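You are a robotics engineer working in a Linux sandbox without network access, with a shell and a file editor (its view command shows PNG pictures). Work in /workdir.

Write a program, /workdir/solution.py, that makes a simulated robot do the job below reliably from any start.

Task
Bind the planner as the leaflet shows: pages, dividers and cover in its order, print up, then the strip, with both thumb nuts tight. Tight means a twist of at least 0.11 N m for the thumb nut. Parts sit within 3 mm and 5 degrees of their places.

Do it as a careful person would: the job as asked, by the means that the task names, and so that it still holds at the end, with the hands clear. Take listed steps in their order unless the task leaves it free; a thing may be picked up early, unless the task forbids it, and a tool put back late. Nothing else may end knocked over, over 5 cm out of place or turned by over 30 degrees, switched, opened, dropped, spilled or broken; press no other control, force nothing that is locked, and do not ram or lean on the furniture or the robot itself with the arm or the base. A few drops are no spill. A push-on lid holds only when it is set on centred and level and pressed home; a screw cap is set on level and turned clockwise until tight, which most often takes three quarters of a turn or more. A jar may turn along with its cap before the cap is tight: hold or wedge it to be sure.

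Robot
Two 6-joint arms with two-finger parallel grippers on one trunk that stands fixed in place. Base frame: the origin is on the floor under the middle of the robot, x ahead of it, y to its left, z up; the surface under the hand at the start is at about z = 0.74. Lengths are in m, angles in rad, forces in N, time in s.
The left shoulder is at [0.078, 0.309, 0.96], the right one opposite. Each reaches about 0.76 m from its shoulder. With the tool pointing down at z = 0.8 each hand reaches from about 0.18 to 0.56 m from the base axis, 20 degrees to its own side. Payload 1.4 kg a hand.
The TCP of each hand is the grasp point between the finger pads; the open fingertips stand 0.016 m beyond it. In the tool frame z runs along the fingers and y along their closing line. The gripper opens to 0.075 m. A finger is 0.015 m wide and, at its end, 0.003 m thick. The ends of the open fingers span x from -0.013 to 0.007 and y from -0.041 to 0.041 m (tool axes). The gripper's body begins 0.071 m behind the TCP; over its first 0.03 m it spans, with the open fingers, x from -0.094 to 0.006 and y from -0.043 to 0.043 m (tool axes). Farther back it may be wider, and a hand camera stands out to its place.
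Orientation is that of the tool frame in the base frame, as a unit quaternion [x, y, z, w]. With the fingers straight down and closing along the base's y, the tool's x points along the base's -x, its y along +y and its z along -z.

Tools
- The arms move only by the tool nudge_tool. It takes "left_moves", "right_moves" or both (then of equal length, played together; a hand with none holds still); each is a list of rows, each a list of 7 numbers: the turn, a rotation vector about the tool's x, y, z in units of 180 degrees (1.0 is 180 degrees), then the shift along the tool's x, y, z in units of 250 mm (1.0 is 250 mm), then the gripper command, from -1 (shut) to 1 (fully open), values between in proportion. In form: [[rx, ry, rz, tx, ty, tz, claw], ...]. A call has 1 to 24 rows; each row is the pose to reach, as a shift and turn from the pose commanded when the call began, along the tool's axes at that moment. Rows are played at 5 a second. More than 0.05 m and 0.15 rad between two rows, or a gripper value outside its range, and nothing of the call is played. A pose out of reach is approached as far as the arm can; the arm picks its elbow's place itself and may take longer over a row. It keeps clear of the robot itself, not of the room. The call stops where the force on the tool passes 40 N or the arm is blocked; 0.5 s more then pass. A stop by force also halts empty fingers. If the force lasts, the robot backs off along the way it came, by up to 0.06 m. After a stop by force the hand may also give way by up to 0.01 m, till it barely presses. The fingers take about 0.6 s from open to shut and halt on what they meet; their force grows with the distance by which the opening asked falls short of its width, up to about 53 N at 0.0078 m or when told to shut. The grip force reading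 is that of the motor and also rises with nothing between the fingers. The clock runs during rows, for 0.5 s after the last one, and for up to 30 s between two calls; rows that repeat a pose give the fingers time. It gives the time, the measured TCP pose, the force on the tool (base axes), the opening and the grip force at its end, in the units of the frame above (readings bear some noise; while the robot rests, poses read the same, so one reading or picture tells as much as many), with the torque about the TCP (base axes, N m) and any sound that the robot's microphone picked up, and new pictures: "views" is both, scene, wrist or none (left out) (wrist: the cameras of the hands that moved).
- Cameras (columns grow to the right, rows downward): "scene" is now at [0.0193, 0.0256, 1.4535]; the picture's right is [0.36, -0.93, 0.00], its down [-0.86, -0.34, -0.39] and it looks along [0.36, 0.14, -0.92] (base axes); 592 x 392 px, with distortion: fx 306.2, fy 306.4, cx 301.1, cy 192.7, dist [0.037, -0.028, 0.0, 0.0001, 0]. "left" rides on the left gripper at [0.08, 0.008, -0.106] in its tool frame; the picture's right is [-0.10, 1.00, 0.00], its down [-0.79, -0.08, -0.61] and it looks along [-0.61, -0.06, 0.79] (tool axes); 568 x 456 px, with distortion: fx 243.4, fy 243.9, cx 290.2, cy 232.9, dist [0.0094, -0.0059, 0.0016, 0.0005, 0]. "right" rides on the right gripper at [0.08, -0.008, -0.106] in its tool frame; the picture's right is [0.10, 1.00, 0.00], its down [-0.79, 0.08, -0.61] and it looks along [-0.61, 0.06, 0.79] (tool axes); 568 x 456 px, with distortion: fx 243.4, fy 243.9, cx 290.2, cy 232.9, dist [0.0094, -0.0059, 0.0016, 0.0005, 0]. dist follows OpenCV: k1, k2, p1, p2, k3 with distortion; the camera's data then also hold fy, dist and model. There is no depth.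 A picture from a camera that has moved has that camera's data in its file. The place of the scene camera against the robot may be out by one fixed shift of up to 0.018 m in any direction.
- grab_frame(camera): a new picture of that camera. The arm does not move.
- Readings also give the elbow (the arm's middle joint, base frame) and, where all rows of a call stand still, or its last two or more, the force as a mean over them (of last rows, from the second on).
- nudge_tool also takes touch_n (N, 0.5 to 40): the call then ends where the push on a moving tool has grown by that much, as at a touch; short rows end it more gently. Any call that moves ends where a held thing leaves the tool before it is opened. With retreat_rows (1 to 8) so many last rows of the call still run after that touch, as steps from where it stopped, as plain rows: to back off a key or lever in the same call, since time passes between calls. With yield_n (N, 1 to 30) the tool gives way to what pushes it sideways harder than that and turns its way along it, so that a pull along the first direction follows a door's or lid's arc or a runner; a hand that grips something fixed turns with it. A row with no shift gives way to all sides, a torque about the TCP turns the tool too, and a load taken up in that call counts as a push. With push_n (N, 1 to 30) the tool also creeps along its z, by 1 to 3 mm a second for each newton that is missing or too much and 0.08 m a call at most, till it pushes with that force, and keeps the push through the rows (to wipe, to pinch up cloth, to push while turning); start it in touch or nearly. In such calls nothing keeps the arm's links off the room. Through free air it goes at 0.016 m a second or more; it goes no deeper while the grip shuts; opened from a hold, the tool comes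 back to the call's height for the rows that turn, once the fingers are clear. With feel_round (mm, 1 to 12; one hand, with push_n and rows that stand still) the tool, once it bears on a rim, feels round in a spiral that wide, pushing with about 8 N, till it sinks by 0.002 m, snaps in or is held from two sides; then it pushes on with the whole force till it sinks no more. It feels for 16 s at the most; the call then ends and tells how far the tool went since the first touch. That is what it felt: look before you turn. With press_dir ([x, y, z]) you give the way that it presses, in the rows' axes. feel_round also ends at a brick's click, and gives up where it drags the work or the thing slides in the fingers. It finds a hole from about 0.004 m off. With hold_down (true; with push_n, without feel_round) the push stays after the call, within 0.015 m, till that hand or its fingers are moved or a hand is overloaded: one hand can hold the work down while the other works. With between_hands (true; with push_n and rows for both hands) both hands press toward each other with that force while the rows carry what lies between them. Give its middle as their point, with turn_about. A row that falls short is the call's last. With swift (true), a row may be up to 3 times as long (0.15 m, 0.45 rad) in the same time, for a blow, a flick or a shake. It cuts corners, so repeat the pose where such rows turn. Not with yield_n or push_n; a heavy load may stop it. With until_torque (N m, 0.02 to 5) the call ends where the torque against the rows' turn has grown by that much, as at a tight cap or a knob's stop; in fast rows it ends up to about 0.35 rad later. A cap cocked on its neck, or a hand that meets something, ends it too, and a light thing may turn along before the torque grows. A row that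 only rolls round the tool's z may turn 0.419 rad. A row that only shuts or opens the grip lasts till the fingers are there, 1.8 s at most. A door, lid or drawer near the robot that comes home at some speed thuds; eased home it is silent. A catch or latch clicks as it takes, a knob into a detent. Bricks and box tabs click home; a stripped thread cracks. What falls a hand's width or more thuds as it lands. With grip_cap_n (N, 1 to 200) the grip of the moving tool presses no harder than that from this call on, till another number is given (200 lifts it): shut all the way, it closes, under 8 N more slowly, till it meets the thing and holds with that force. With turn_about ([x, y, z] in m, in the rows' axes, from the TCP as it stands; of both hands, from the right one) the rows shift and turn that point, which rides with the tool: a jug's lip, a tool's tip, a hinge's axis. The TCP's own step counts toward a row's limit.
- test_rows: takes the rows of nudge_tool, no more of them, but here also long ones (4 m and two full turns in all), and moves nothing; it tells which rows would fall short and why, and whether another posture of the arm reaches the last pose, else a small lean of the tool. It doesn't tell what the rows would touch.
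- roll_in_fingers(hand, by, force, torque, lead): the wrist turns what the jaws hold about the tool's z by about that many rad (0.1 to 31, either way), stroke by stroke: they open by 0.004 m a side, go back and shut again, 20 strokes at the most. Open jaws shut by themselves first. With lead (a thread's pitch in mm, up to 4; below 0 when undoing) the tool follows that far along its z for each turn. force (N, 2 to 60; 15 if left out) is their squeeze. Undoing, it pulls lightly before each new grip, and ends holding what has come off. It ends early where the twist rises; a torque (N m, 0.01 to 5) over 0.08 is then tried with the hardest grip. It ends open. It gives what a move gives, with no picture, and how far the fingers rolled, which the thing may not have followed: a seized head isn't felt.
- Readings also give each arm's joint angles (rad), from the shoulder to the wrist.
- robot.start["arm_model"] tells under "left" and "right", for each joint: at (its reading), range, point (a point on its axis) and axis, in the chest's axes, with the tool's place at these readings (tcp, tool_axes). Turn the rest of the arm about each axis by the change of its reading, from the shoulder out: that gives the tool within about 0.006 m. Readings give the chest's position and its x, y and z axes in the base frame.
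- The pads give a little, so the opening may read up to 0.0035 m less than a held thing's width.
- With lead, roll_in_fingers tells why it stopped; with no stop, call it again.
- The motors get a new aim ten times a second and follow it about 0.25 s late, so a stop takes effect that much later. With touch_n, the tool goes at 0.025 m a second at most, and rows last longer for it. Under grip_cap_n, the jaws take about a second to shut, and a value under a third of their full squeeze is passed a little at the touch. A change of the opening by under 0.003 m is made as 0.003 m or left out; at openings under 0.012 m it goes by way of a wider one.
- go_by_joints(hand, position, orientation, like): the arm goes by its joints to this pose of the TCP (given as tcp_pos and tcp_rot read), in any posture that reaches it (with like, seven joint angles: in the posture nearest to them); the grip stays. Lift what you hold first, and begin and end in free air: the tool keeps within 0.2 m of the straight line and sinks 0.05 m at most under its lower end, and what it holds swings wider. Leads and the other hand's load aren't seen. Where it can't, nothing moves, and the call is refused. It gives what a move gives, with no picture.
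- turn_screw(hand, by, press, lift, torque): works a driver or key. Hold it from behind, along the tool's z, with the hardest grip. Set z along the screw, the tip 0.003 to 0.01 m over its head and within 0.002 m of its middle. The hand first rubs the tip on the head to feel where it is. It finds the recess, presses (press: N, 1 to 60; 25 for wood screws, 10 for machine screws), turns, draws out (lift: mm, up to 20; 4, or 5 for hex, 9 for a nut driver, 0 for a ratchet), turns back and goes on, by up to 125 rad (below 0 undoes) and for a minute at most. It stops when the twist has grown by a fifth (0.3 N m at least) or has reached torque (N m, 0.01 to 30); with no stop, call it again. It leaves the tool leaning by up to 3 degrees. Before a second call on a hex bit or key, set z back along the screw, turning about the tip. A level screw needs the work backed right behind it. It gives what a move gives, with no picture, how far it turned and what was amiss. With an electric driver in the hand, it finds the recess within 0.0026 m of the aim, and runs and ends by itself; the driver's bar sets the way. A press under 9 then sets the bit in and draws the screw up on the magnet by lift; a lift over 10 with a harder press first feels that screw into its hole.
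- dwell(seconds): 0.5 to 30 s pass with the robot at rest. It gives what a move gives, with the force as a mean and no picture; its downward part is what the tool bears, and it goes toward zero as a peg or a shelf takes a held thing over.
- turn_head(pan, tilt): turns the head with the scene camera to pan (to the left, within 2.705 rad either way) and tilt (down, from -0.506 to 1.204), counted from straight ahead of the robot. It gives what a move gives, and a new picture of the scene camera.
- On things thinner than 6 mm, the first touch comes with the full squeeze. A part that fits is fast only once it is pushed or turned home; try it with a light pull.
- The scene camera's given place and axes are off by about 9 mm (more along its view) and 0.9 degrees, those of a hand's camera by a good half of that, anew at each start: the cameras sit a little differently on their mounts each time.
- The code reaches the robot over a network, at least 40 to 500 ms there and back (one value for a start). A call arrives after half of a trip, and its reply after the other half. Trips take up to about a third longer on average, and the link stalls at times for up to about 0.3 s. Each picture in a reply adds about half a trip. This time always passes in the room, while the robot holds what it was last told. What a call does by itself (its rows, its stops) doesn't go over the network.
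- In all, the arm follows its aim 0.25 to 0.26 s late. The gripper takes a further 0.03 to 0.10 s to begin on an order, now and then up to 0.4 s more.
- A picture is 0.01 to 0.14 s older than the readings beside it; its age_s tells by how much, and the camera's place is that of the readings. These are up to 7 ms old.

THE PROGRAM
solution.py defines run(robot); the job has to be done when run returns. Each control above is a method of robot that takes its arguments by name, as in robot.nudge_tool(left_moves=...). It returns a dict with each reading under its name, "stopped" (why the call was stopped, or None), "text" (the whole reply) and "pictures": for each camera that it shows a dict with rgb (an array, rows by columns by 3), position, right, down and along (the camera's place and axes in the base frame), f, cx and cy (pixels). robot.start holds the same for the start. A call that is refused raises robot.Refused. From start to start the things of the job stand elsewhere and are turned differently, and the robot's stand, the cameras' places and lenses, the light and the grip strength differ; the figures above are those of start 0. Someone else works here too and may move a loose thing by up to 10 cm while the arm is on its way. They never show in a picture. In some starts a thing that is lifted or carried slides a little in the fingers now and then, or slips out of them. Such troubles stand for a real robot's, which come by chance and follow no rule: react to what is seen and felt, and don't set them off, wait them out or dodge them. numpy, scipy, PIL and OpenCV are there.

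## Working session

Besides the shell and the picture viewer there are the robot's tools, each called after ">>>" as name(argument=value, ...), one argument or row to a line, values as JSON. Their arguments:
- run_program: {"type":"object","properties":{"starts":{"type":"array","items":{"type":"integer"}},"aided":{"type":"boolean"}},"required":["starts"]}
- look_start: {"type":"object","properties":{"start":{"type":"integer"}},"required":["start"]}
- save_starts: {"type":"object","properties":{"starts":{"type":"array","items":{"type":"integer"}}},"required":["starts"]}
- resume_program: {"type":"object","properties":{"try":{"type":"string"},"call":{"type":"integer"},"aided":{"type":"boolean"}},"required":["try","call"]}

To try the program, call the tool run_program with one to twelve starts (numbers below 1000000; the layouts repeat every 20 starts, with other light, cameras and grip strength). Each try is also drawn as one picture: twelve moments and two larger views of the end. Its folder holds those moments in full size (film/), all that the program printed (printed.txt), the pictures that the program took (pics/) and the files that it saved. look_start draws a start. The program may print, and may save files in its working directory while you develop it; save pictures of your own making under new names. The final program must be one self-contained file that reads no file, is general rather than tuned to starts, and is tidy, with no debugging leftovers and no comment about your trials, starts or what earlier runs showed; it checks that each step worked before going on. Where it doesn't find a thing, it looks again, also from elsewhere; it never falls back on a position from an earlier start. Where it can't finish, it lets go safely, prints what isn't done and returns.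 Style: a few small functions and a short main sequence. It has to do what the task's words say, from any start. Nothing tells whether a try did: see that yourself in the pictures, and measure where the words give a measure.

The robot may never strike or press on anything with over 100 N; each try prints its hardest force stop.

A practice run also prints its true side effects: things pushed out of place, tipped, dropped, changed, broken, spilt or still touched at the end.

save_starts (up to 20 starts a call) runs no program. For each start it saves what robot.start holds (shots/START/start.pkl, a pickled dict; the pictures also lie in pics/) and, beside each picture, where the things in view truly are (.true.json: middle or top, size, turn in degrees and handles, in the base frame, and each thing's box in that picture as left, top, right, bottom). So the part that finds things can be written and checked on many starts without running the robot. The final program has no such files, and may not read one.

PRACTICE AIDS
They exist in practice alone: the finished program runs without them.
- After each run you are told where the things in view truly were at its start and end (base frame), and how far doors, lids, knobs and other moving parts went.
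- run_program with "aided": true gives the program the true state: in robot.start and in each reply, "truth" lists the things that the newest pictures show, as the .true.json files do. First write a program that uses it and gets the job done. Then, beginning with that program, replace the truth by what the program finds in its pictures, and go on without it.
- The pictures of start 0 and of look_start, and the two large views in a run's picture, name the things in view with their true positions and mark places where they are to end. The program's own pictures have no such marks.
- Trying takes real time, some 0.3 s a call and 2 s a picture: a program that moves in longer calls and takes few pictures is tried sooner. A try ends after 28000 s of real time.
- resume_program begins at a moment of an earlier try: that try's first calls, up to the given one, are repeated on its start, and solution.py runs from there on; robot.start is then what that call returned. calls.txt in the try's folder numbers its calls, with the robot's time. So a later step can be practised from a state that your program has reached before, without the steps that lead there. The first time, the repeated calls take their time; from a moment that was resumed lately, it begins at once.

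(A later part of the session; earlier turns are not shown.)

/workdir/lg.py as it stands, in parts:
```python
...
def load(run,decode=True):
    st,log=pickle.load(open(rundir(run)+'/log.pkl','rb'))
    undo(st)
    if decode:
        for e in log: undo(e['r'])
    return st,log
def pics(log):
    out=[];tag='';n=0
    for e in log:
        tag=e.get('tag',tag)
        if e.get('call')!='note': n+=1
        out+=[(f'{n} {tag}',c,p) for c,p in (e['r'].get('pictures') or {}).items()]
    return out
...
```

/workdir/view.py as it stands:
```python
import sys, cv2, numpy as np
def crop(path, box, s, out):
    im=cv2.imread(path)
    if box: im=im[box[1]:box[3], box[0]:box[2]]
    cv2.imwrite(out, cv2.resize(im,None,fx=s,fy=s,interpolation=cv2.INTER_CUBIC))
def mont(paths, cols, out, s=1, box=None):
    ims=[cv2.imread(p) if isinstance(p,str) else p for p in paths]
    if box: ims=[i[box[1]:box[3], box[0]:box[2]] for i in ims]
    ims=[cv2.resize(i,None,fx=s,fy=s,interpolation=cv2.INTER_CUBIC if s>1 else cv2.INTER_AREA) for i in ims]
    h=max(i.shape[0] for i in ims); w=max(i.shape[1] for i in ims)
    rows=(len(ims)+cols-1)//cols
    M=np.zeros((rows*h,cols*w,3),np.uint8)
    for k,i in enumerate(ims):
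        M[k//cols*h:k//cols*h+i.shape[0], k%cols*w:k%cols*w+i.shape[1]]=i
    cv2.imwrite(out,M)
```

```bash
cd /workdir && cat src/10_head.py src/20_vision.py
```

```text
"""Binds the post-bound planner: threads pages, dividers, cover and strip on the posts and screws the nuts tight.

Poses are 4x4 matrices in the base frame. A part's frame lies in the middle of its top face, x along its
length and y toward its holes. A hand's frame has the tool's axes and lies between the fingertips.
"""
import functools
import itertools
from dataclasses import dataclass

import cv2
import numpy as np
from scipy.ndimage import gaussian_filter1d
from scipy.optimize import least_squares
from scipy.spatial.transform import Rotation

TABLE = 0.74
RAILS = TABLE + 0.012
POST_TOP = TABLE + 0.0475
CLEAR = POST_TOP + 0.018
LENGTH, HOLE_X, HOLE_RADIUS, CORNER = 0.150, 0.052, 0.003, 0.004
NUT_RADIUS, NUT_HEIGHT = 0.010, 0.0135
OPEN = 0.075

# Colours against the white cloth: log(red / green), log(blue / green), log(brightness).
TINTS = {
    "pale green": (-0.26, -0.18, 0.0), "green": (-0.57, -0.46, -0.35),
    "pale yellow": (0.05, -0.44, 0.1), "yellow": (0.15, -1.15, 0.05),
    "pale pink": (0.27, 0.12, 0.05), "pink": (0.62, 0.23, -0.08),
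    "purple": (0.18, 0.36, -0.1), "brown": (0.27, -0.29, -0.65), "wood": (0.27, -0.52, -0.25),
    "white": (0.0, 0.0, 0.0), "grey": (0.0, 0.02, -0.8),
}


@dataclass(eq=False)
class Part:
    name: str
    tint: str
    thick: float
    width: float = 0.056
    hole_y: float = 0.018
    pose: np.ndarray = None


class Trouble(Exception):
    """A step did not work out."""


# ---------------------------------------------------------------- geometry

def turn(vector):
    return cv2.Rodrigues(np.array(vector, float))[0]


def turn_of(matrix):
    return Rotation.from_matrix(matrix[:3, :3]).as_rotvec()


def frame(position=(0, 0, 0), axes=None):
    pose = np.eye(4)
    pose[:3, 3] = position
    if axes is not None:
        pose[:3, :3] = axes
    return pose


def inverse(pose):
    return frame(-pose[:3, :3].T @ pose[:3, 3], pose[:3, :3].T)


def step_of(numbers):
    """The pose given by a shift and a rotation vector."""
    return frame(numbers[:3], turn(numbers[3:6]))


def numbers_of(pose):
    return np.r_[pose[:3, 3], turn_of(pose)]


def apply(pose, points):
    return np.asarray(points) @ pose[:3, :3].T + pose[:3, 3]


def flat(x, y, z, yaw):
    return frame((x, y, z), turn((0, 0, yaw)))


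def yaw_of(pose):
    return np.arctan2(pose[1, 0], pose[0, 0])


def tilt_of(pose):
    return np.arccos(min(1.0, abs(pose[2, 2])))


def levelled(pose, z=None):
    return flat(pose[0, 3], pose[1, 3], pose[2, 3] if z is None else z, yaw_of(pose))


def raised(pose, height):
    return frame((0, 0, height)) @ pose


def apart(a, b):
    return np.linalg.norm(a[:2, 3] - b[:2, 3])


def between(a, b, share):
    swing = turn(share * turn_of(b[:3, :3] @ a[:3, :3].T))
    return frame(a[:3, 3] + share * (b[:3, 3] - a[:3, 3]), swing @ a[:3, :3])


def wrap(angle):
    return (angle + np.pi) % (2 * np.pi) - np.pi


def squared_up(axes):
    return Rotation.from_matrix(np.array(axes, float).T).as_matrix()


HALF_TURN = flat(0, 0, 0, np.pi)
JOINTS = [0, 1, 3, 4, 5, 6]


class Chain:
    """Kinematics of one arm: a turret, three joints in an upright plane, a sideways lean and a roll."""

    def __init__(self, model, chest):
        self.at = np.array(model["at"])[JOINTS]
        self.low, self.high = np.array(model["range"])[JOINTS].T
        self.points = np.array(model["point"])[JOINTS] + chest
        self.axes = np.array([a / np.linalg.norm(a) for a in np.array(model["axis"])[JOINTS]])
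        self.home = frame(np.array(model["tcp"]) + chest, squared_up(model["tool_axes"]))
        p = self.points
        wrist = p[5] + self.axes[5] * ((p[4] - p[5]) @ self.axes[5])
        self.wrist = apply(inverse(self.home), wrist)
        self.links = np.linalg.norm([(p[1] - p[0]) * (1, 1, 0), p[2] - p[1], p[3] - p[2], wrist - p[3]], axis=1)
        self.zero = self.angles(self.home)
        self.signs = np.array([np.sign(self.angles(self.forward(self.at + 0.05 * e)) - self.zero) @ e
                               for e in np.eye(6)])

    def forward(self, joints):
        pose = np.eye(4)
        for point, axis, angle in zip(self.points, self.axes, joints - self.at):
            swing = turn(axis * angle)
            pose = pose @ frame(point - swing @ point, swing)
        return pose @ self.home

    def angles(self, pose):
        offset, upper, fore, last = self.links
        wrist = apply(pose, self.wrist)
        dx, dy = wrist[:2] - self.points[0, :2]
        turret = np.arctan2(dy, dx)
        axes = turn((0, 0, -turret)) @ pose[:3, :3]
        dip = np.arctan2(axes[0, 2], axes[2, 2]) % (2 * np.pi)
        across = np.array([np.cos(dip), 0, -np.sin(dip)]) @ axes
        out = np.hypot(dx, dy) - offset - last * np.sin(dip)
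        up = wrist[2] - self.points[1, 2] - last * np.cos(dip)
        bend = np.arccos(np.clip((out ** 2 + up ** 2 - upper ** 2 - fore ** 2) / (2 * upper * fore), -1, 1))
        shoulder = np.arctan2(out, up) - np.arctan2(fore * np.sin(bend), upper + fore * np.cos(bend))
        lean = np.arcsin(np.clip(axes[1, 2], -1, 1))
        return np.array([turret, shoulder, bend, dip - shoulder - bend, lean, np.arctan2(across[1], across[0])])

    def backward(self, pose):
        return self.at + self.signs * (self.angles(pose) - self.zero)

    def room(self, joints):
        """How far (rad) the nearest joint is from its stop, or the elbow from being nearly straight."""
        bend = self.zero[2] + joints[2] - self.at[2]
        return min((joints - self.low).min(), (self.high - joints).min(), 0.5 * (bend - 0.15))


# ---------------------------------------------------------------- pictures

def camera_pose(shot):
    return frame(shot["position"], squared_up([shot["right"], shot["down"], shot["along"]]))


class Picture:
    """One picture with the camera's pose, its colours and the pixels that are hidden by the hand."""

    def __init__(self, shot, pose, white=None):
        self.rgb, self.pose = shot["rgb"].astype(np.float32), pose
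        self.focal, self.middle = np.array([shot["f"], shot["fy"]]), np.array([shot["cx"], shot["cy"]])
        self.lens = np.array(shot["dist"], float)
        self.free = np.ones(self.rgb.shape[:2], np.float32)
        self.white = white

    def project(self, points):
        p = apply(inverse(self.pose), points)
        depth = np.maximum(p[..., 2], 1e-3)
        x, y = p[..., 0] / depth, p[..., 1] / depth
        k1, k2, p1, p2, k3 = self.lens
        r = np.minimum(x * x + y * y, 2.5)
        gain = 1 + r * (k1 + r * (k2 + r * k3))
        bent = [x * gain + 2 * p1 * x * y + p2 * (r + 2 * x * x), y * gain + p1 * (r + 2 * y * y) + 2 * p2 * x * y]
        return np.stack(bent, -1) * self.focal + self.middle

    def hide(self, corners, margin=3):
        hull = cv2.convexHull(np.clip(self.project(corners), -3000, 3000).round().astype(np.int32))
        cv2.fillConvexPoly(self.free, hull, 0)
        cv2.polylines(self.free, [hull], True, 0, 2 * margin)

    def find_white(self):
        """The colour of the table cloth in this picture."""
        pixels = self.project(grid(np.array([0.45, 0.15]), 0.6, 0.005, TABLE) * (0.35, 1, 1) + (0.3, 0, 0))
        rgb = sample(self.rgb, pixels)[sample(self.free, pixels) > 0.9]
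        rgb = rgb[rgb.max(1) < 250]
        return np.median(rgb[rgb.min(1) >= np.percentile(rgb.min(1), 80)], 0)

    def tints(self):
        log = np.log(cv2.GaussianBlur(self.rgb, (0, 0), 0.7) / np.float32(self.white) + 0.03)
        return np.dstack([log[..., 0] - log[..., 1], log[..., 2] - log[..., 1], log.max(2)])

    def odds(self):
        weights = np.float32((25, 25, 5))
        seen, known = self.tints.reshape(-1, 3) * weights, np.float32(list(TINTS.values())) * weights
        squares = (known ** 2).sum(1)[:, None] - 2 * known @ seen.T + np.einsum("ij,ij->i", seen, seen)
        odds = np.exp(-np.sqrt(np.clip(squares, 0, 900)))
        return dict(zip(TINTS, (odds / (odds.sum(0) + 1e-5)).reshape(-1, *self.free.shape)))

    def likeness(self, tint):
        """For each pixel, from 0 to 1, how much it looks like that tint rather than any other."""
        if tint != "wood":
            return self.odds[tint]
        brownish, light = self.odds["wood"] + self.odds["brown"], self.tints[..., 2]
        around = cv2.blur(brownish * light, (61, 61)) / (cv2.blur(brownish, (61, 61)) + 1e-3)
        return brownish * np.clip(0.55 + 2.5 * (light - around), 0.3, 1)


def sample(image, pixels):
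    places = np.clip(pixels, -9, 2000).astype(np.float32).reshape(len(pixels), -1, 2)
    return cv2.remap(image, places, None, cv2.INTER_LINEAR).reshape(pixels.shape[:-1] + image.shape[2:])


def grid(middle, radius, spacing, z):
    ticks = np.arange(-radius, radius, spacing)
    x, y = np.meshgrid(middle[0] + ticks, middle[1] + ticks)
    return np.dstack([x, y, np.full_like(x, z)])


@functools.cache
def outline_kernel(part, yaw, spacing):
    """Weights that add up a part's face and take off the band around it."""
    half = int(0.092 / spacing)
    x, y = np.meshgrid(*[np.arange(-half, half + 1) * spacing] * 2)
    along, across = x * np.cos(yaw) + y * np.sin(yaw), y * np.cos(yaw) - x * np.sin(yaw)
    beyond = np.maximum(abs(along) - LENGTH / 2, abs(across) - part.width / 2)
    face, band = beyond < 0, (beyond > 0.002) & (beyond < 0.010)
    return np.float32(face / face.sum() - band / band.sum())


def find_shapes(picture, part, middle, radius, z, count=1):
    """The best places (score, level pose) for the part's outline within a radius; either way round."""
    spacing = 0.002 if radius < 0.15 or part.width < 0.03 else 0.004
    points = grid(middle, radius + 0.09, spacing, z)
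    pixels = picture.project(points)
    evidence = (sample(picture.likeness(part.tint), pixels) - 0.5) * sample(picture.free, pixels)
    yaws = np.radians(np.arange(0, 180, 4))
    scores = np.array([cv2.filter2D(evidence, -1, outline_kernel(part, yaw, spacing), borderType=cv2.BORDER_CONSTANT)
                       for yaw in yaws])
    best, yaws = scores.max(0), yaws[scores.argmax(0)]
    best[np.linalg.norm(points[..., :2] - middle, axis=2) > radius] = -1
    found = []
    for _ in range(count):
        at = np.unravel_index(best.argmax(), best.shape)
        found.append((float(best[at]), flat(*points[at], yaws[at])))
        best[np.linalg.norm(points - points[at], axis=2) < 0.05] = -1
    return found


def rim(part):
    """Points on the edge of the part's top face, and the outward direction at each."""
    x, y = LENGTH / 2 - CORNER, part.width / 2 - CORNER
    rows = [(u, s * y, 0, s) for s in (1, -1) for u in np.linspace(-x, x, 40)]
    rows += [(s * x, v, s, 0) for s in (1, -1) for v in np.linspace(-y, y, int(part.width / 0.0025))]
    rows += [(s * x, t * y, s * np.cos(a), t * np.sin(a))
             for s in (1, -1) for t in (1, -1) for a in (0.3, 0.65, 0.95, 1.3)]
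    rows = np.array(rows)
    normals = np.c_[rows[:, 2:], np.zeros(len(rows))]
    return np.c_[rows[:, :2], np.zeros(len(rows))] + CORNER * normals, normals


def holes(part):
    return np.array([(s * HOLE_X, part.hole_y, 0) for s in (-1, 1)])


def circle(count):
    angles = np.arange(count) * 2 * np.pi / count
    return np.c_[np.cos(angles), np.sin(angles), np.zeros(count)]


def hole_rims(part):
    ring = circle(16)
    return np.vstack([hole + HOLE_RADIUS * ring for hole in holes(part)]), np.vstack([-ring, -ring])


def find_edges(picture, image, pose, points, normals, reach):
    """Looks across each edge point for the steepest change nearby; gives its pixel, direction and strength."""
    pixels = picture.project(apply(pose, points))
    tangent = picture.project(apply(pose, points + 1e-3 * np.cross((0, 0, 1), normals))) - pixels
    tangent /= np.linalg.norm(tangent, axis=1)[:, None] + 1e-9
    out = tangent[:, ::-1] * (1, -1)
    out *= np.sign(((picture.project(apply(pose, points + 1e-3 * normals)) - pixels) * out).sum(1))[:, None]
    ticks = np.arange(-reach - 2, reach + 2.01, 0.25)
    line = pixels[:, None] + ticks[:, None] * out[:, None]
    profile = sum(sample(image, line + k * tangent[:, None]) for k in (-0.7, 0, 0.7)) / 3
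    slope = 4 * gaussian_filter1d(profile, 2.0, axis=1, order=1)
    steep = np.linalg.norm(slope, axis=2) if slope.ndim == 3 else np.maximum(-slope, 0)
    steep *= sample(picture.free, line) > 0.99
    peak = (steep >= np.roll(steep, 1, 1)) & (steep > np.roll(steep, -1, 1)) & (abs(ticks) <= reach)
    k = np.clip((steep * peak * np.exp(-(ticks / reach) ** 2)).argmax(1), 1, len(ticks) - 2)
    before, here, after = (steep[np.arange(len(k)), k + d] for d in (-1, 0, 1))
    shift = ticks[k] + 0.25 * np.clip(0.5 * (before - after) / np.minimum(before - 2 * here + after, -1e-6), -1, 1)
    seen = sample(picture.free, pixels) > 0.99
    return pixels + shift[:, None] * out, out, here * (before > 0) * (after > 0) * peak.any(1) * seen


def settle(picture, pose, expected, spread, points, pixels, out, weights, slack):
    """The pose that puts the points on the found edges, held toward the expected pose within the spread."""
    def misses(p):
        return ((picture.project(apply(p, points)) - pixels) * out).sum(1)

    for _ in range(5):
        miss = misses(pose)
        slopes = np.array([misses(pose @ step_of(1e-5 * e)) - miss for e in np.eye(6)]).T / 1e-5
        trust = weights / (1 + (miss / slack) ** 2) / (0.6 + slack) ** 2
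        pull = numbers_of(inverse(pose) @ expected) / np.square(spread)
        normal = slopes.T @ (slopes * trust[:, None]) + np.diag(1 / np.square(spread))
        pose = pose @ step_of(np.linalg.solve(normal, pull - slopes.T @ (trust * miss)))
    return pose, misses(pose)


def spreads(side, height, tilt, yaw):
    return np.array([side, side, height, tilt, tilt, yaw])


def fit_part(picture, part, expected, spread, reaches=(20, 12, 6, 3), punched=False):
    """Fits the part's edges near the expected pose. Gives the pose and the share of seen edge points that agree."""
    pose, likeness = expected, picture.likeness(part.tint)
    points, normals = rim(part)
    for reach in reaches:
        facing = ((apply(inverse(pose), picture.pose[:3, 3]) - points) * normals).sum(1) > 0
        shape = points - np.outer(facing, (0, 0, part.thick))
        pixels, out, strength = find_edges(picture, likeness, pose, shape, normals, reach)
        pose, _ = settle(picture, pose, expected, spread, shape, pixels, out, 1.0 * (strength > 0.06), reach / 4)
    if punched:
        points, normals = (np.vstack(pair) for pair in zip((points, normals), hole_rims(part)))
    for reach in (2.5, 1.5):
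        facing = ((apply(inverse(pose), picture.pose[:3, 3]) - points) * normals).sum(1) > 0
        top, foot = (picture.project(apply(pose, points - (0, 0, z))) for z in (0, part.thick))
        pixels, out, _ = find_edges(picture, picture.rgb, pose, points, normals, reach)
        flank = facing * abs(((foot - top) * out).sum(1))
        shape = points - np.outer((flank > 0) & (flank < 2.5), (0, 0, part.thick / 2))
        pixels, out, strength = find_edges(picture, picture.rgb, pose, shape, normals, reach)
        weights = (strength > 4) / (1 + np.minimum(flank, 2))
        pose, miss = settle(picture, pose, expected, spread, shape, pixels, out, weights, 0.35)
    seen = sample(picture.free, top) > 0.99
    return pose, ((abs(miss) < 0.8) & (strength > 4)).sum() / max(seen.sum(), 20)


def right_way_round(picture, part, pose, post=0.0):
    """The pose or its half turn, whichever shows the holes (or posts that high) where they belong."""
    marks = []
    for candidate in (pose, pose @ HALF_TURN):
        spots = np.array([hole + (0, 0, z) for hole in holes(part) for z in np.linspace(0, 0.7 * post, 6)])
        pixels, beside = (picture.project(apply(candidate, spots + (0, y, 0))) for y in (0, -0.007))
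        around = sample(picture.rgb, beside)
        change = np.linalg.norm(sample(picture.rgb, pixels) - around, axis=1) / (np.linalg.norm(around, axis=1) + 1)
        marks.append(np.mean(change * sample(picture.free, pixels) * sample(picture.free, beside)))
    return (pose if marks[0] >= marks[1] else pose @ HALF_TURN), abs(marks[0] - marks[1])


def box(pose, part, grow=0.0):
    """The corners of the part at that pose."""
    halves = (LENGTH / 2 + grow, part.width / 2 + grow)
    return apply(pose, [(x * halves[0], y * halves[1], z) for x in (1, -1) for y in (1, -1) for z in (0, -part.thick)])


def finger_corners(side, opening):
    """The corners of one finger in the hand's frame."""
    rows = [(0.006, 0, 0), (0.006, 0.003, 0), (-0.004, 0, 0), (-0.004, 0.003, 0), (-0.05, 0, -0.048),
            (-0.09, 0, -0.08), (0.006, 0, -0.085), (0.006, 0.032, -0.072), (-0.05, 0.032, -0.072)]
    return (np.array(rows) + (0, opening / 2, 0)) * (1, side, 1)


PALM = np.array([(x, y, z) for x in (0.008, -0.094) for y in (0.075, -0.075) for z in (-0.082, -0.125)])


def find_tip(brightest, near):
    """The pixel of a dark fingertip that points up in the picture."""
    left, top = (near - 24).astype(int)
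    patch = cv2.resize(brightest[top:top + 56, left:left + 48], None, fx=4, fy=4, interpolation=cv2.INTER_CUBIC)
    finger, ground = np.percentile(patch[-40:], 15), np.percentile(patch[:100], 50)
    _, labels = cv2.connectedComponents(np.uint8(patch < 0.5 * (finger + ground)))
    rows, columns = np.nonzero(labels == np.bincount(labels[-1][labels[-1] > 0], minlength=2).argmax())
    return (np.array([columns[rows < rows.min() + 5].mean(), rows.min()]) + 0.5) / 4 - 0.5 + (left, top)
```

```bash
cd /workdir && cat src/30_arm.py e2.py e4.py
```

```text
# ---------------------------------------------------------------- arms

TIP = frame((0, 0, 0.016))
TIP_MARKS = np.array([(0.0053, y, -0.0007) for y in (-0.0398, 0.0398)])
BANDS = np.array([0.006, 0.021, 0.016, 0.012, 0.012, 0.012])
PLAY = np.array([0.003, 0.0015, 0.0003, 0.0008, 0.0014, 0.001])


def pointing(yaw, pitch=0.0, roll=0.0):
    """A hand that points down, its camera behind it as seen along the yaw, leaning forward by the pitch."""
    return frame(axes=turn((0, 0, yaw)) @ turn((roll, 0, 0)) @ turn((0, np.pi - pitch, 0)))


class Arm:
    """One arm: what its readings truly mean, and moves that allow for the friction and play in its joints."""

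    def __init__(self, robot, side):
        start = robot.start
        self.robot, self.side = robot, side
        self.chain = Chain(start["arm_model"][side], np.array(start["chest position"]))
        self.offsets, self.sag, self.heading, self.slack, self.joints = np.zeros((5, 6))
        self.base, self.white, self.claw = np.eye(4), None, OPEN
        self.read(start)
        self.aim = self.chain.forward(self.joints)
        self.eye = inverse(self.aim @ TIP) @ camera_pose(start["pictures"][side])

    def read(self, reply):
        axes = Rotation.from_quat(reply[self.side + "_tcp_rot"]).as_matrix()
        self.note_joints(self.chain.backward(frame(reply[self.side + "_tcp_pos"], axes)))
        self.reply, self.opening = reply, reply[self.side + "_opening"]

    def note_joints(self, joints):
        self.slack = np.clip(self.slack + joints - self.joints, -PLAY, PLAY)
        self.joints = joints

    def hand_at(self, joints):
        return self.base @ self.chain.forward(joints + self.offsets) @ TIP

    def joints_for(self, hand):
        return self.chain.backward(inverse(self.base) @ hand @ inverse(TIP)) - self.offsets

    @property
    def hand(self):
        return self.hand_at(self.joints - self.slack)

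    def polar(self, point):
        """Bearing and distance of a point from the arm's first axis."""
        x, y = point[:2] - self.chain.points[0, :2]
        return np.arctan2(y, x), np.hypot(x, y)

    def spot(self, bearing, distance, z):
        return np.r_[self.chain.points[0, :2] + distance * np.array([np.cos(bearing), np.sin(bearing)]), z]

    def room(self, hand):
        """How far (rad) the pose is from the joints' stops and from bringing the camera to the arm's foot."""
        camera = (hand @ self.eye)[:3, 3]
        clear = self.polar(camera)[1] - 0.08 - np.clip(TABLE + 0.145 - camera[2], 0, 0.035)
        return min(self.chain.room(self.joints_for(hand)), 10 * clear)

    def rest(self):
        """Makes the present pose the aim, after a call that has left the aim unknown."""
        tool = self.chain.forward(self.joints)
        like = self.reply[self.side + "_joint angles"]
        try:
            self.read(self.robot.go_by_joints(hand=self.side, position=tool[:3, 3].tolist(), like=like,
                                              orientation=Rotation.from_matrix(tool[:3, :3]).as_quat().tolist()))
        except self.robot.Refused:
            pass
        self.aim, self.heading = tool, np.zeros(6)

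    def play(self, aims, passing=None, **options):
        """Sends the aims to the arm, with rows in between where they lie far apart. Tells whether all were reached."""
        rows = []
        for a, b in zip([self.aim] + aims, aims):
            step = numbers_of(inverse(a) @ b)
            count = int(max(np.linalg.norm(step[:3]) / 0.048, np.linalg.norm(step[3:]) / 0.145)) + 1
            rows += [between(a, b, (k + 1) / count) for k in range(count)]
        for first in range(0, len(rows), 24):
            steps = [numbers_of(inverse(self.aim) @ row) for row in rows[first:first + 24]]
            moves = [[*map(float, s[3:] / np.pi), *map(float, s[:3] / 0.25), 2 * self.claw / OPEN - 1] for s in steps]
            reply = self.robot.nudge_tool(**{self.side + "_moves": moves}, **options)
            if passing is not None and first + 24 >= len(rows):
                for joints in passing:
                    self.note_joints(joints)
            self.read(reply)
            self.aim = rows[first + len(steps) - 1]
            if reply["stopped"] or "out of reach" in reply["text"]:
                self.rest()
                return False
        return True

    def follow(self, path, hold=4, learn=0.7, **options):
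        """Moves through the joint angles, each joint's aim ahead of it by what its friction holds back."""
        aims, motors, slack = [], [self.joints], self.slack
        for joints in path:
            slack = np.where(abs(joints + slack - motors[-1]) > 3e-4, np.sign(joints + slack - motors[-1]) * PLAY, slack)
            motors.append(joints + slack)
            change = motors[-1] - motors[-2]
            self.heading = np.where(abs(change) > 3e-4, np.sign(change), self.heading)
            if not aims:
                aims.append(self.chain.forward(motors[0] + self.sag + 0.8 * BANDS * self.heading))
            aims.append(self.chain.forward(motors[-1] + self.sag + BANDS * self.heading))
        done = self.play(aims + aims[-1:] * hold, passing=motors[:-2] if len(motors) > 5 else None, **options)
        if done and hold > 2:
            self.sag = np.clip(self.sag + learn * np.clip(motors[-1] - self.joints, -0.01, 0.01), -0.025, 0.025)
        return done

    def line(self, start, target, step):
        """Joint angles on the way round the arm's foot to the target, closer together toward the end."""
        ends = []
        for hand in (start, target):
            (bearing, distance), yaw = self.polar(hand[:3, 3]), yaw_of(hand @ pointing(0))
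            lean = turn_of(flat(0, 0, 0, -yaw) @ hand @ pointing(0))
            ends.append(np.r_[bearing, distance, hand[2, 3], bearing + wrap(yaw - bearing), lean])
        change = ends[1] - ends[0]
        span = max(np.linalg.norm(change[:3] * (ends[0][1], 1, 1)) / step, np.linalg.norm(change[3:]) / 0.11, 1e-6)
        left = [k for k in [*np.arange(int(span) + 1, 0, -1) - 0.2, 0.4, 0.2, 0.08] if k < span - 0.05]
        ways = [ends[1] - change * k / span for k in left + [0]]
        return [self.joints_for(frame(self.spot(*w[:3]), turn((0, 0, w[3])) @ turn(w[4:])) @ pointing(0)) for w in ways]

    def move(self, *targets, step=0.03, **options):
        """Moves the hand through the targets."""
        legs = zip((self.hand,) + targets, targets)
        return self.follow([joints for start, target in legs for joints in self.line(start, target, step)], **options)

    def grip(self, opening, **options):
        self.claw = opening
        self.play([self.aim] * 3, **options)

    def look(self):
        """A new picture of the hand's camera, with the hand itself masked."""
        shot = self.robot.grab_frame(camera=self.side)["pictures"][self.side]
        picture = Picture(shot, self.hand @ self.eye, self.white)
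        for corners in (finger_corners(1, self.opening), finger_corners(-1, self.opening), PALM):
            picture.hide(apply(self.hand, corners))
        return picture

    def view(self, point, height, yaw=0.0, pitch=0.1, roll=0.0):
        """A pose in reach from which the camera, that high over the point, sees it clear of the fingers; or None."""
        for share, more in itertools.product((1, 0.5, 0), (0, 0.12, -0.12, 0.25, -0.25, 0.4, 0.55)):
            axes = pointing(self.polar(point)[0] + share * yaw, min(pitch + more, 0.7), roll)[:3, :3]
            ray = axes @ (-0.25, 0, 1)
            hand = frame(point + ray * height / ray[2] - axes @ self.eye[:3, 3], axes)
            hand[2, 3] = max(hand[2, 3], CLEAR)
            if self.room(hand) > 0.08:
                return hand
        return None


def fit_arm(arm, views, tips, lens, height, nominal):
    """Fits the joints' offsets and the camera's place so that all views agree on one level part at that height."""
    def use(x):
        arm.offsets, arm.eye, arm.base = np.r_[0, x[:5]], nominal @ step_of(x[5:11]), frame((0, 0, x[11]))

    def misses(x):
        use(x)
        lens.pose, spot = arm.eye, inverse(flat(x[12], x[13], height, x[14]))
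        errors = [numbers_of(spot @ arm.hand_at(joints) @ arm.eye @ seen) for joints, seen in views]
        errors = np.ravel(errors / spreads(0.0007, 0.0007, 0.006, 0.0025))
        errors = np.r_[errors, [] if tips is None else (lens.project(TIP_MARKS) - tips).ravel() / 0.4]
        return np.r_[np.arcsinh(errors / 2) * 2, x[:12] / np.repeat([0.04, 0.006, 0.01, 0.003], [5, 3, 3, 1])]

    last = arm.hand_at(views[-1][0]) @ arm.eye @ views[-1][1]
    use(least_squares(misses, np.r_[np.zeros(12), last[:2, 3], yaw_of(last)], x_scale=0.01).x)
    drift = np.mean([(arm.hand_at(joints) - arm.chain.forward(joints) @ TIP)[:2, 3] for joints, _ in views], 0)
    arm.base[:2, 3] = -drift


VIEWS = [(0.21, 0, 0.15, 0), (0.24, 0.6, 0.0, 0.15), (0.17, 1.1, 0.35, -0.2), (0.19, 0.4, 0.5, 0.25),
         (0.17, 0, -0.1, -0.25), (0.25, -0.3, 0.45, -0.1), (0.18, -1.1, 0.1, 0.25), (0.21, -0.7, 0.4, -0.25),
         (0.16, -0.2, 0.25, 0.1), (0.19, 0.3, 0.1, -0.1)]


def calibrate(arm, part):
    """Looks at one resting part from many sides to learn where the hand and its camera truly are."""
    views, brightest, nominal, height = [], 0, arm.eye, part.pose[2, 3]
    for above, yaw, pitch, roll in VIEWS:
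        middle = part.pose[:3, 3]
        hand = arm.view(middle, above, yaw, pitch, roll)
        if hand is None or not arm.move(hand):
            continue
        picture = arm.look()
        if arm.white is None:
            arm.white = picture.white = picture.find_white()
        brightest = np.maximum(brightest, picture.rgb.max(2))
        _, rough = find_shapes(picture, part, middle[:2], 0.12, height)[0]
        rough = rough if abs(wrap(yaw_of(rough) - yaw_of(part.pose))) < np.pi / 2 else rough @ HALF_TURN
        pose, share = fit_part(picture, part, rough, spreads(0.01, 0.01, 0.06, 0.1))
        note('cal', share=share, pose=pose)
        if share > 0.8:
            views.append((arm.joints - arm.slack, inverse(picture.pose) @ pose))
            fit_arm(arm, views, None, picture, height, nominal)
            part.pose = levelled(arm.hand @ arm.eye @ views[-1][1], height)
    if len(views) < 4:
        raise Trouble(f"the {arm.side} hand's camera could not be calibrated")
    picture.pose = arm.eye
    tips = np.array([find_tip(brightest, near) for near in picture.project(TIP_MARKS)])
    fit_arm(arm, views, tips, picture, height, nominal)
    return views
def grasp_of(part, flip, pitch, s):
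    depth = (part.thick - 0.001 if part.thick > 0.004 else part.thick + 0.004) - 0.006 * np.sin(pitch)
    return flat(0, 0, 0, flip) @ frame((-s, 0, -depth)) @ pointing(0, pitch)

def mm(T):
    return np.round(numbers_of(T) * 1000, 1)

def sight(arm, part, radius=0.0, punched=True):
    pic = arm.look()
    P = part.pose
    if radius:
        _, F = find_shapes(pic, part, P[:2, 3], radius, P[2, 3])[0]
        P = F if abs(wrap(yaw_of(F) - yaw_of(P))) < np.pi / 2 else F @ HALF_TURN
    G, q = fit_part(pic, part, P, spreads(.01, .003, .01, .05), punched=punched, reaches=(12, 6, 3))
    print('  sight', part.name, '%.2f' % q, mm(inverse(part.pose) @ G))
    part.pose = levelled(G)
    return G

def both(arm, part, held, top):
    pic = arm.look()
    G, q = fit_part(pic, part, arm.hand @ held, spreads(.004, .004, .08, .04), punched=True, reaches=(10, 6, 3))
    pic.hide(box(G, part), 2)
    S, q2 = fit_part(pic, top, top.pose, spreads(.004, .002, .004, .02), reaches=(8, 4))
    return inverse(arm.hand) @ G, q, S, q2

def hole_errors(G, S, part):
    return (apply(inverse(S), apply(G, holes(part))) - (holes(part) * (1, 0, 0) + (0, .018, 0))) * 1000

def run(robot):
    arm = Arm(robot, 'left'); arm.rest()
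    right = Arm(robot, 'right'); right.rest(); right.move(frame((.25, -.42, .95)) @ pointing(-.3))
    part = Part('green page block', 'pale green', .008, pose=true_pose(robot.truth['green page block']))
    back = Part('back', 'purple', .0025, pose=levelled(true_pose(robot.truth['planner back cover']), .7425))
    P0 = part.pose
    arm.move(raised(arm.view(part.pose[:3, 3], .21, arm.bearing(part.pose[:3, 3]), .15), .05))
    views = calibrate(arm, part)
    print('cal', len(views), arm.offsets * 1000, arm.base[:3, 3] * 1000)
    flip = 0 if abs(wrap(yaw_of(back.pose) - arm.bearing(back.pose[:3, 3]))) < np.pi / 2 else np.pi
    print('flip', flip)
    g = grasp_of(part, 0, .26, .015)
    if flip: back.pose = back.pose @ HALF_TURN; back.hole_y = -back.hole_y; print('bad flip')
    hover = lambda gap: raised(back.pose, .045 + part.thick + gap)
    note('stack'); arm.move(raised(hover(0.05) @ g, 0), hover(.003) @ g)
    sight(arm, back, .03, False); arm.move(raised(hover(.003) @ g, .01), hover(.003) @ g); sight(arm, back, 0, False)
    note('pick'); arm.move(raised(arm.hand, .03), raised(part.pose @ g, .07), raised(part.pose @ g, .05))
    sight(arm, part, .03); print('vs truth', mm(inverse(P0) @ part.pose))
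    arm.move(raised(part.pose @ g, .015)); sight(arm, part)
    arm.move(part.pose @ g, step=.01); G = sight(arm, part); print('grasp err', mm(inverse(G @ g) @ arm.hand))
    arm.grip(0, grip_cap_n=10); print('opening', arm.opening, arm.reply['left_finger_force'])
    arm.move(raised(arm.hand, .06))
    held, q, _, _ = both(arm, part, inverse(g), back); print('held', q, mm(g @ held))
    arm.move(hover(.02) @ inverse(held))
    rng = np.random.default_rng(1)
    for trial, off in enumerate([(0, 0), (1, 0), (-1, 0), (0, 1), (0, -1), (2, 0), (-2, 0), (0, 2), (0, -2), (3, 0), (0, 3), (0, 0)]):
        shift = frame((off[0] / 1000, off[1] / 1000, 0))
        note(f'hover {off}')
        for k in range(6):
            arm.move(hover(.003) @ shift @ inverse(held), step=.01)
            held, q, S, q2 = both(arm, part, held, back)
            d = mm(inverse(back.pose) @ S)
            back.pose = levelled(S)
            e = hole_errors(arm.hand @ held, back.pose, part)
            print(off, k, 'q %.2f %.2f' % (q, q2), 'stack moved', d[[0, 1, 2, 5]], 'err', np.round(e.ravel(), 1))
            if abs(e[:, :2] - off).max() < .6: break
        note(f'down {off}')
        z0 = arm.hand[2, 3]
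        arm.move(hover(-.007) @ shift @ inverse(held), step=.004, learn=0)
        h2, q, S, q2 = both(arm, part, held, back)
        e = hole_errors(arm.hand @ h2, levelled(S), part)
        print('  DOWN', off, 'dz %.1f' % ((arm.hand[2, 3] - z0) * 1000), 'slip', mm(inverse(held) @ h2), 'stack', mm(inverse(back.pose) @ S)[[0, 1, 2, 5]], 'err', np.round(e.ravel(), 1), 'F', arm.reply['left_mean force'], 'OK' if e[:, 2].max() < 49.5 else 'FAIL')
        held = h2; back.pose = levelled(S)
        if trial == 11: break
        arm.move(raised(arm.hand, .02), step=.006)
    note('lower'); arm.move(raised(back.pose, part.thick + .003) @ inverse(held), step=.006, learn=0)
    arm.look(); arm.grip(.07); arm.look()
    arm.move(raised(arm.hand, .05)); arm.look()
def run(robot):
    arms = [Arm(robot, 'left'), Arm(robot, 'right')]
    for arm, sg in zip(arms, (1, -1)):
        arm.rest(); arm.move(frame(arm.spot(sg * .7, .28, .95)) @ pointing(sg * .7))
    for arm, sg, parts in zip(arms, (1, -1), ([('green page block', 'pale green', .008), ('yellow page block', 'pale yellow', .008), ('pink page block', 'pale pink', .008)],
                                             [('green divider', 'green', .002), ('pink divider', 'pink', .002), ('yellow divider', 'yellow', .002)])):
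        parts = [Part(*p) for p in parts]
        arm.move(arm.view(arm.spot(.4, .34, TABLE), .33)); note('first')
        pic = arm.look(); arm.white = pic.white = pic.find_white()
        found = []
        for p in parts:
            sc, p.pose = find_shapes(pic, p, arm.spot(.4, .36, 0)[:2], .25, RAILS + p.thick)[0]
            found.append((sc - 2 * abs(arm.polar(p.pose[:3, 3])[1] - .36), sc, p))
        _, sc, part = max(found, key=lambda f: f[0])
        views = calibrate(arm, part)
        print(arm.side, part.name, [round(f[1], 2) for f in found], 'cal', len(views), arm.offsets * 1000, arm.base[:3, 3] * 1000)
        for x, y in ((.33, .48), (.53, .48), (.53, .2), (.33, .2)) if sg > 0 else ((.33, -.2), (.53, -.2), (.53, .05), (.33, .05)):
            arm.move(arm.view(np.array((x, y, TABLE)), .31, 0, .1 + (x > .4) * .15))
            note('survey', side=arm.side, hand=arm.hand, eye=arm.eye, white=arm.white); arm.look()
        if sg < 0:
            for t in [t for t in robot.start['truth'] if t['name'] in ('thumb nut', 'binding strip')]:
                V = arm.view(np.array(t['centre']), .17)
                if V is None: continue
                arm.move(V)
                note('close', side=arm.side, hand=arm.hand, eye=arm.eye, white=arm.white, what=t); arm.look()
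        arm.move(frame(arm.spot(sg * .7, .28, .95)) @ pointing(sg * .7))
```

```bash
cd /workdir && ls runs && python3 lg.py 015_start0 l && cat runs/015_start0/printed.txt | head -60 && cat t9.py
```

```text
002_start1
003_start0
004_start1
005_start1
006_start2
007_start2
008_start0
009_start1
009_start2
010_start1
010_start2
010_start5
011_start11
011_start14
012_start14
013_start14
013_start7
014_start4
015_start0
015_start12
015_start15
015_start3
015_start6
015_start9
0 6 first left
1 8 first left
2 10 cal left
3 12 cal left
4 14 cal left
5 16 cal left
6 18 cal left
7 20 cal left
8 22 cal left
9 24 cal left
10 26 cal left
11 28 survey left
12 30 survey left
13 32 survey left
14 34 survey left
15 37 first right
16 39 first right
17 41 cal right
18 43 cal right
19 45 cal right
20 47 cal right
21 49 cal right
22 51 cal right
23 53 cal right
24 55 cal right
25 57 cal right
26 59 survey right
27 61 survey right
28 63 survey right
29 65 survey right
30 67 close right
31 69 close right
32 71 close right
left pink page block [0.62, 0.53, 0.69] cal 10 [  0.      -2.7696  18.6966 -57.1451  -1.8892  41.7828] [-6.9672 -4.3127  2.0595]
right yellow divider [0.61, 0.8, 0.86] cal 9 [ 0.      8.6059  4.6666 35.7536 46.6246  6.0162] [ 0.929  13.7567 -0.413 ]
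calls 73 cpu 49
from core import *; import pickle,json
np.set_printoptions(precision=3, suppress=True, linewidth=180)
class R: pass
for s in range(20):
    rb=R(); rb.start=pickle.load(open(f'shots/{s}/start.pkl','rb'))
    T=json.load(open(f'shots/{s}/pics/000_scene.true.json'))['things']; tr={t['name']:t for t in T}
    arms=[Arm(rb,h) for h in ('left','right')]
    out=[]
    for n,k in (('planner front cover','fc'),('binding strip','st'),('pink page block','pP'),('green divider','gD'),('planner back cover','bc')):
        if n not in tr: out.append(k+' ?'); continue
        t=tr[n]; P=flat(*t['centre'][:2],.749 if k!='bc' else .74,np.radians(t['yaw']))
        txt=k
        for a in arms:
            best=None
            for lean in (0,.06,-.06,.12,-.12,.2,-.2,.3,-.3,.4,-.4):
                for pitch in (.26,.4,.52,.65):
                    for flip in (0,np.pi):
                        H=P@flat(0,0,0,flip)@frame((-.026,0,0))@pointing(0,pitch,lean)
                        if best is None and min(a.room(H),a.room(raised(H,.04)))>.06: best=(lean,pitch)
            txt+=' '+('   --    ' if best is None else '%+.2f/%.2f'%best)
        out.append(txt)
    print('%2d'%s,' | '.join(out),[t['centre'][:2] for t in T if t['name']=='thumb nut'])
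print(arms[0].chain.low,arms[0].chain.high,arms[0].chain.zero,arms[0].chain.at,arms[0].chain.links)
```

View /workdir/start0/pics/000_scene.png

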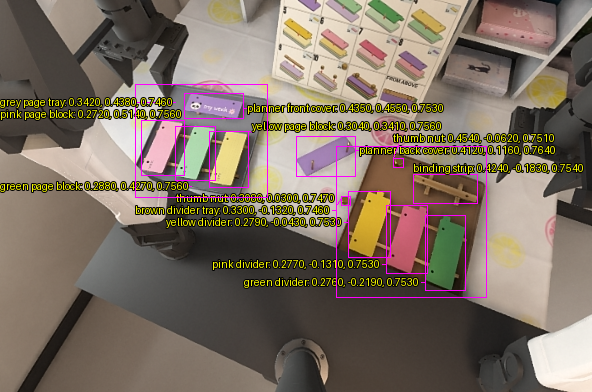

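```bash
cd /workdir && python3 lg.py 015_start0 11,12,13,14,26,27,28,29,30,31,32 && echo ok
```

```text
ok
```

View /workdir/v/b.png

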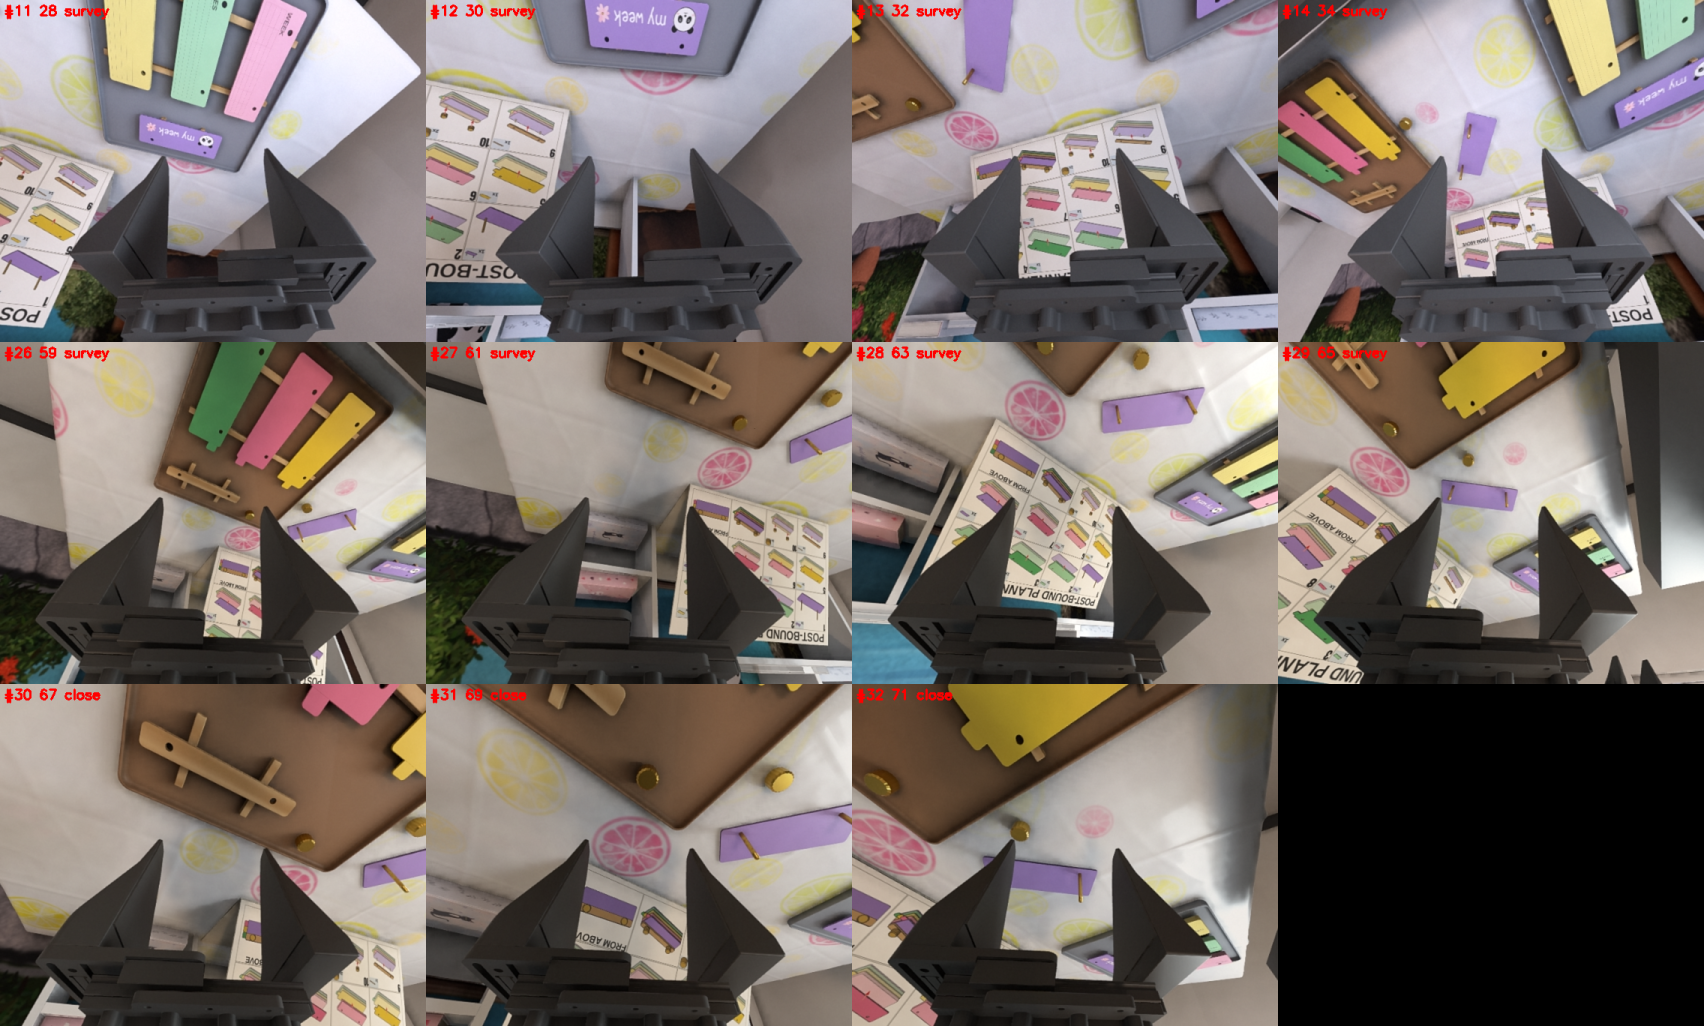

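```bash
cd /workdir && cat > t10.py <<'EOF'
from core import *; import lg, sys
from view import mont
ims=[]
for s in (3,6,9,12,15):
    st,log=lg.load(f'015_start{s}')
    P=[(t,c,p) for t,c,p in lg.pics(log) if 'close' in t]
    ims+=[lg.lab(f'{s} {t}',p) for t,c,p in P]
mont(ims,4,'v/b.png',0.75)
EOF
python3 t10.py && echo ok
```

```text
ok
```

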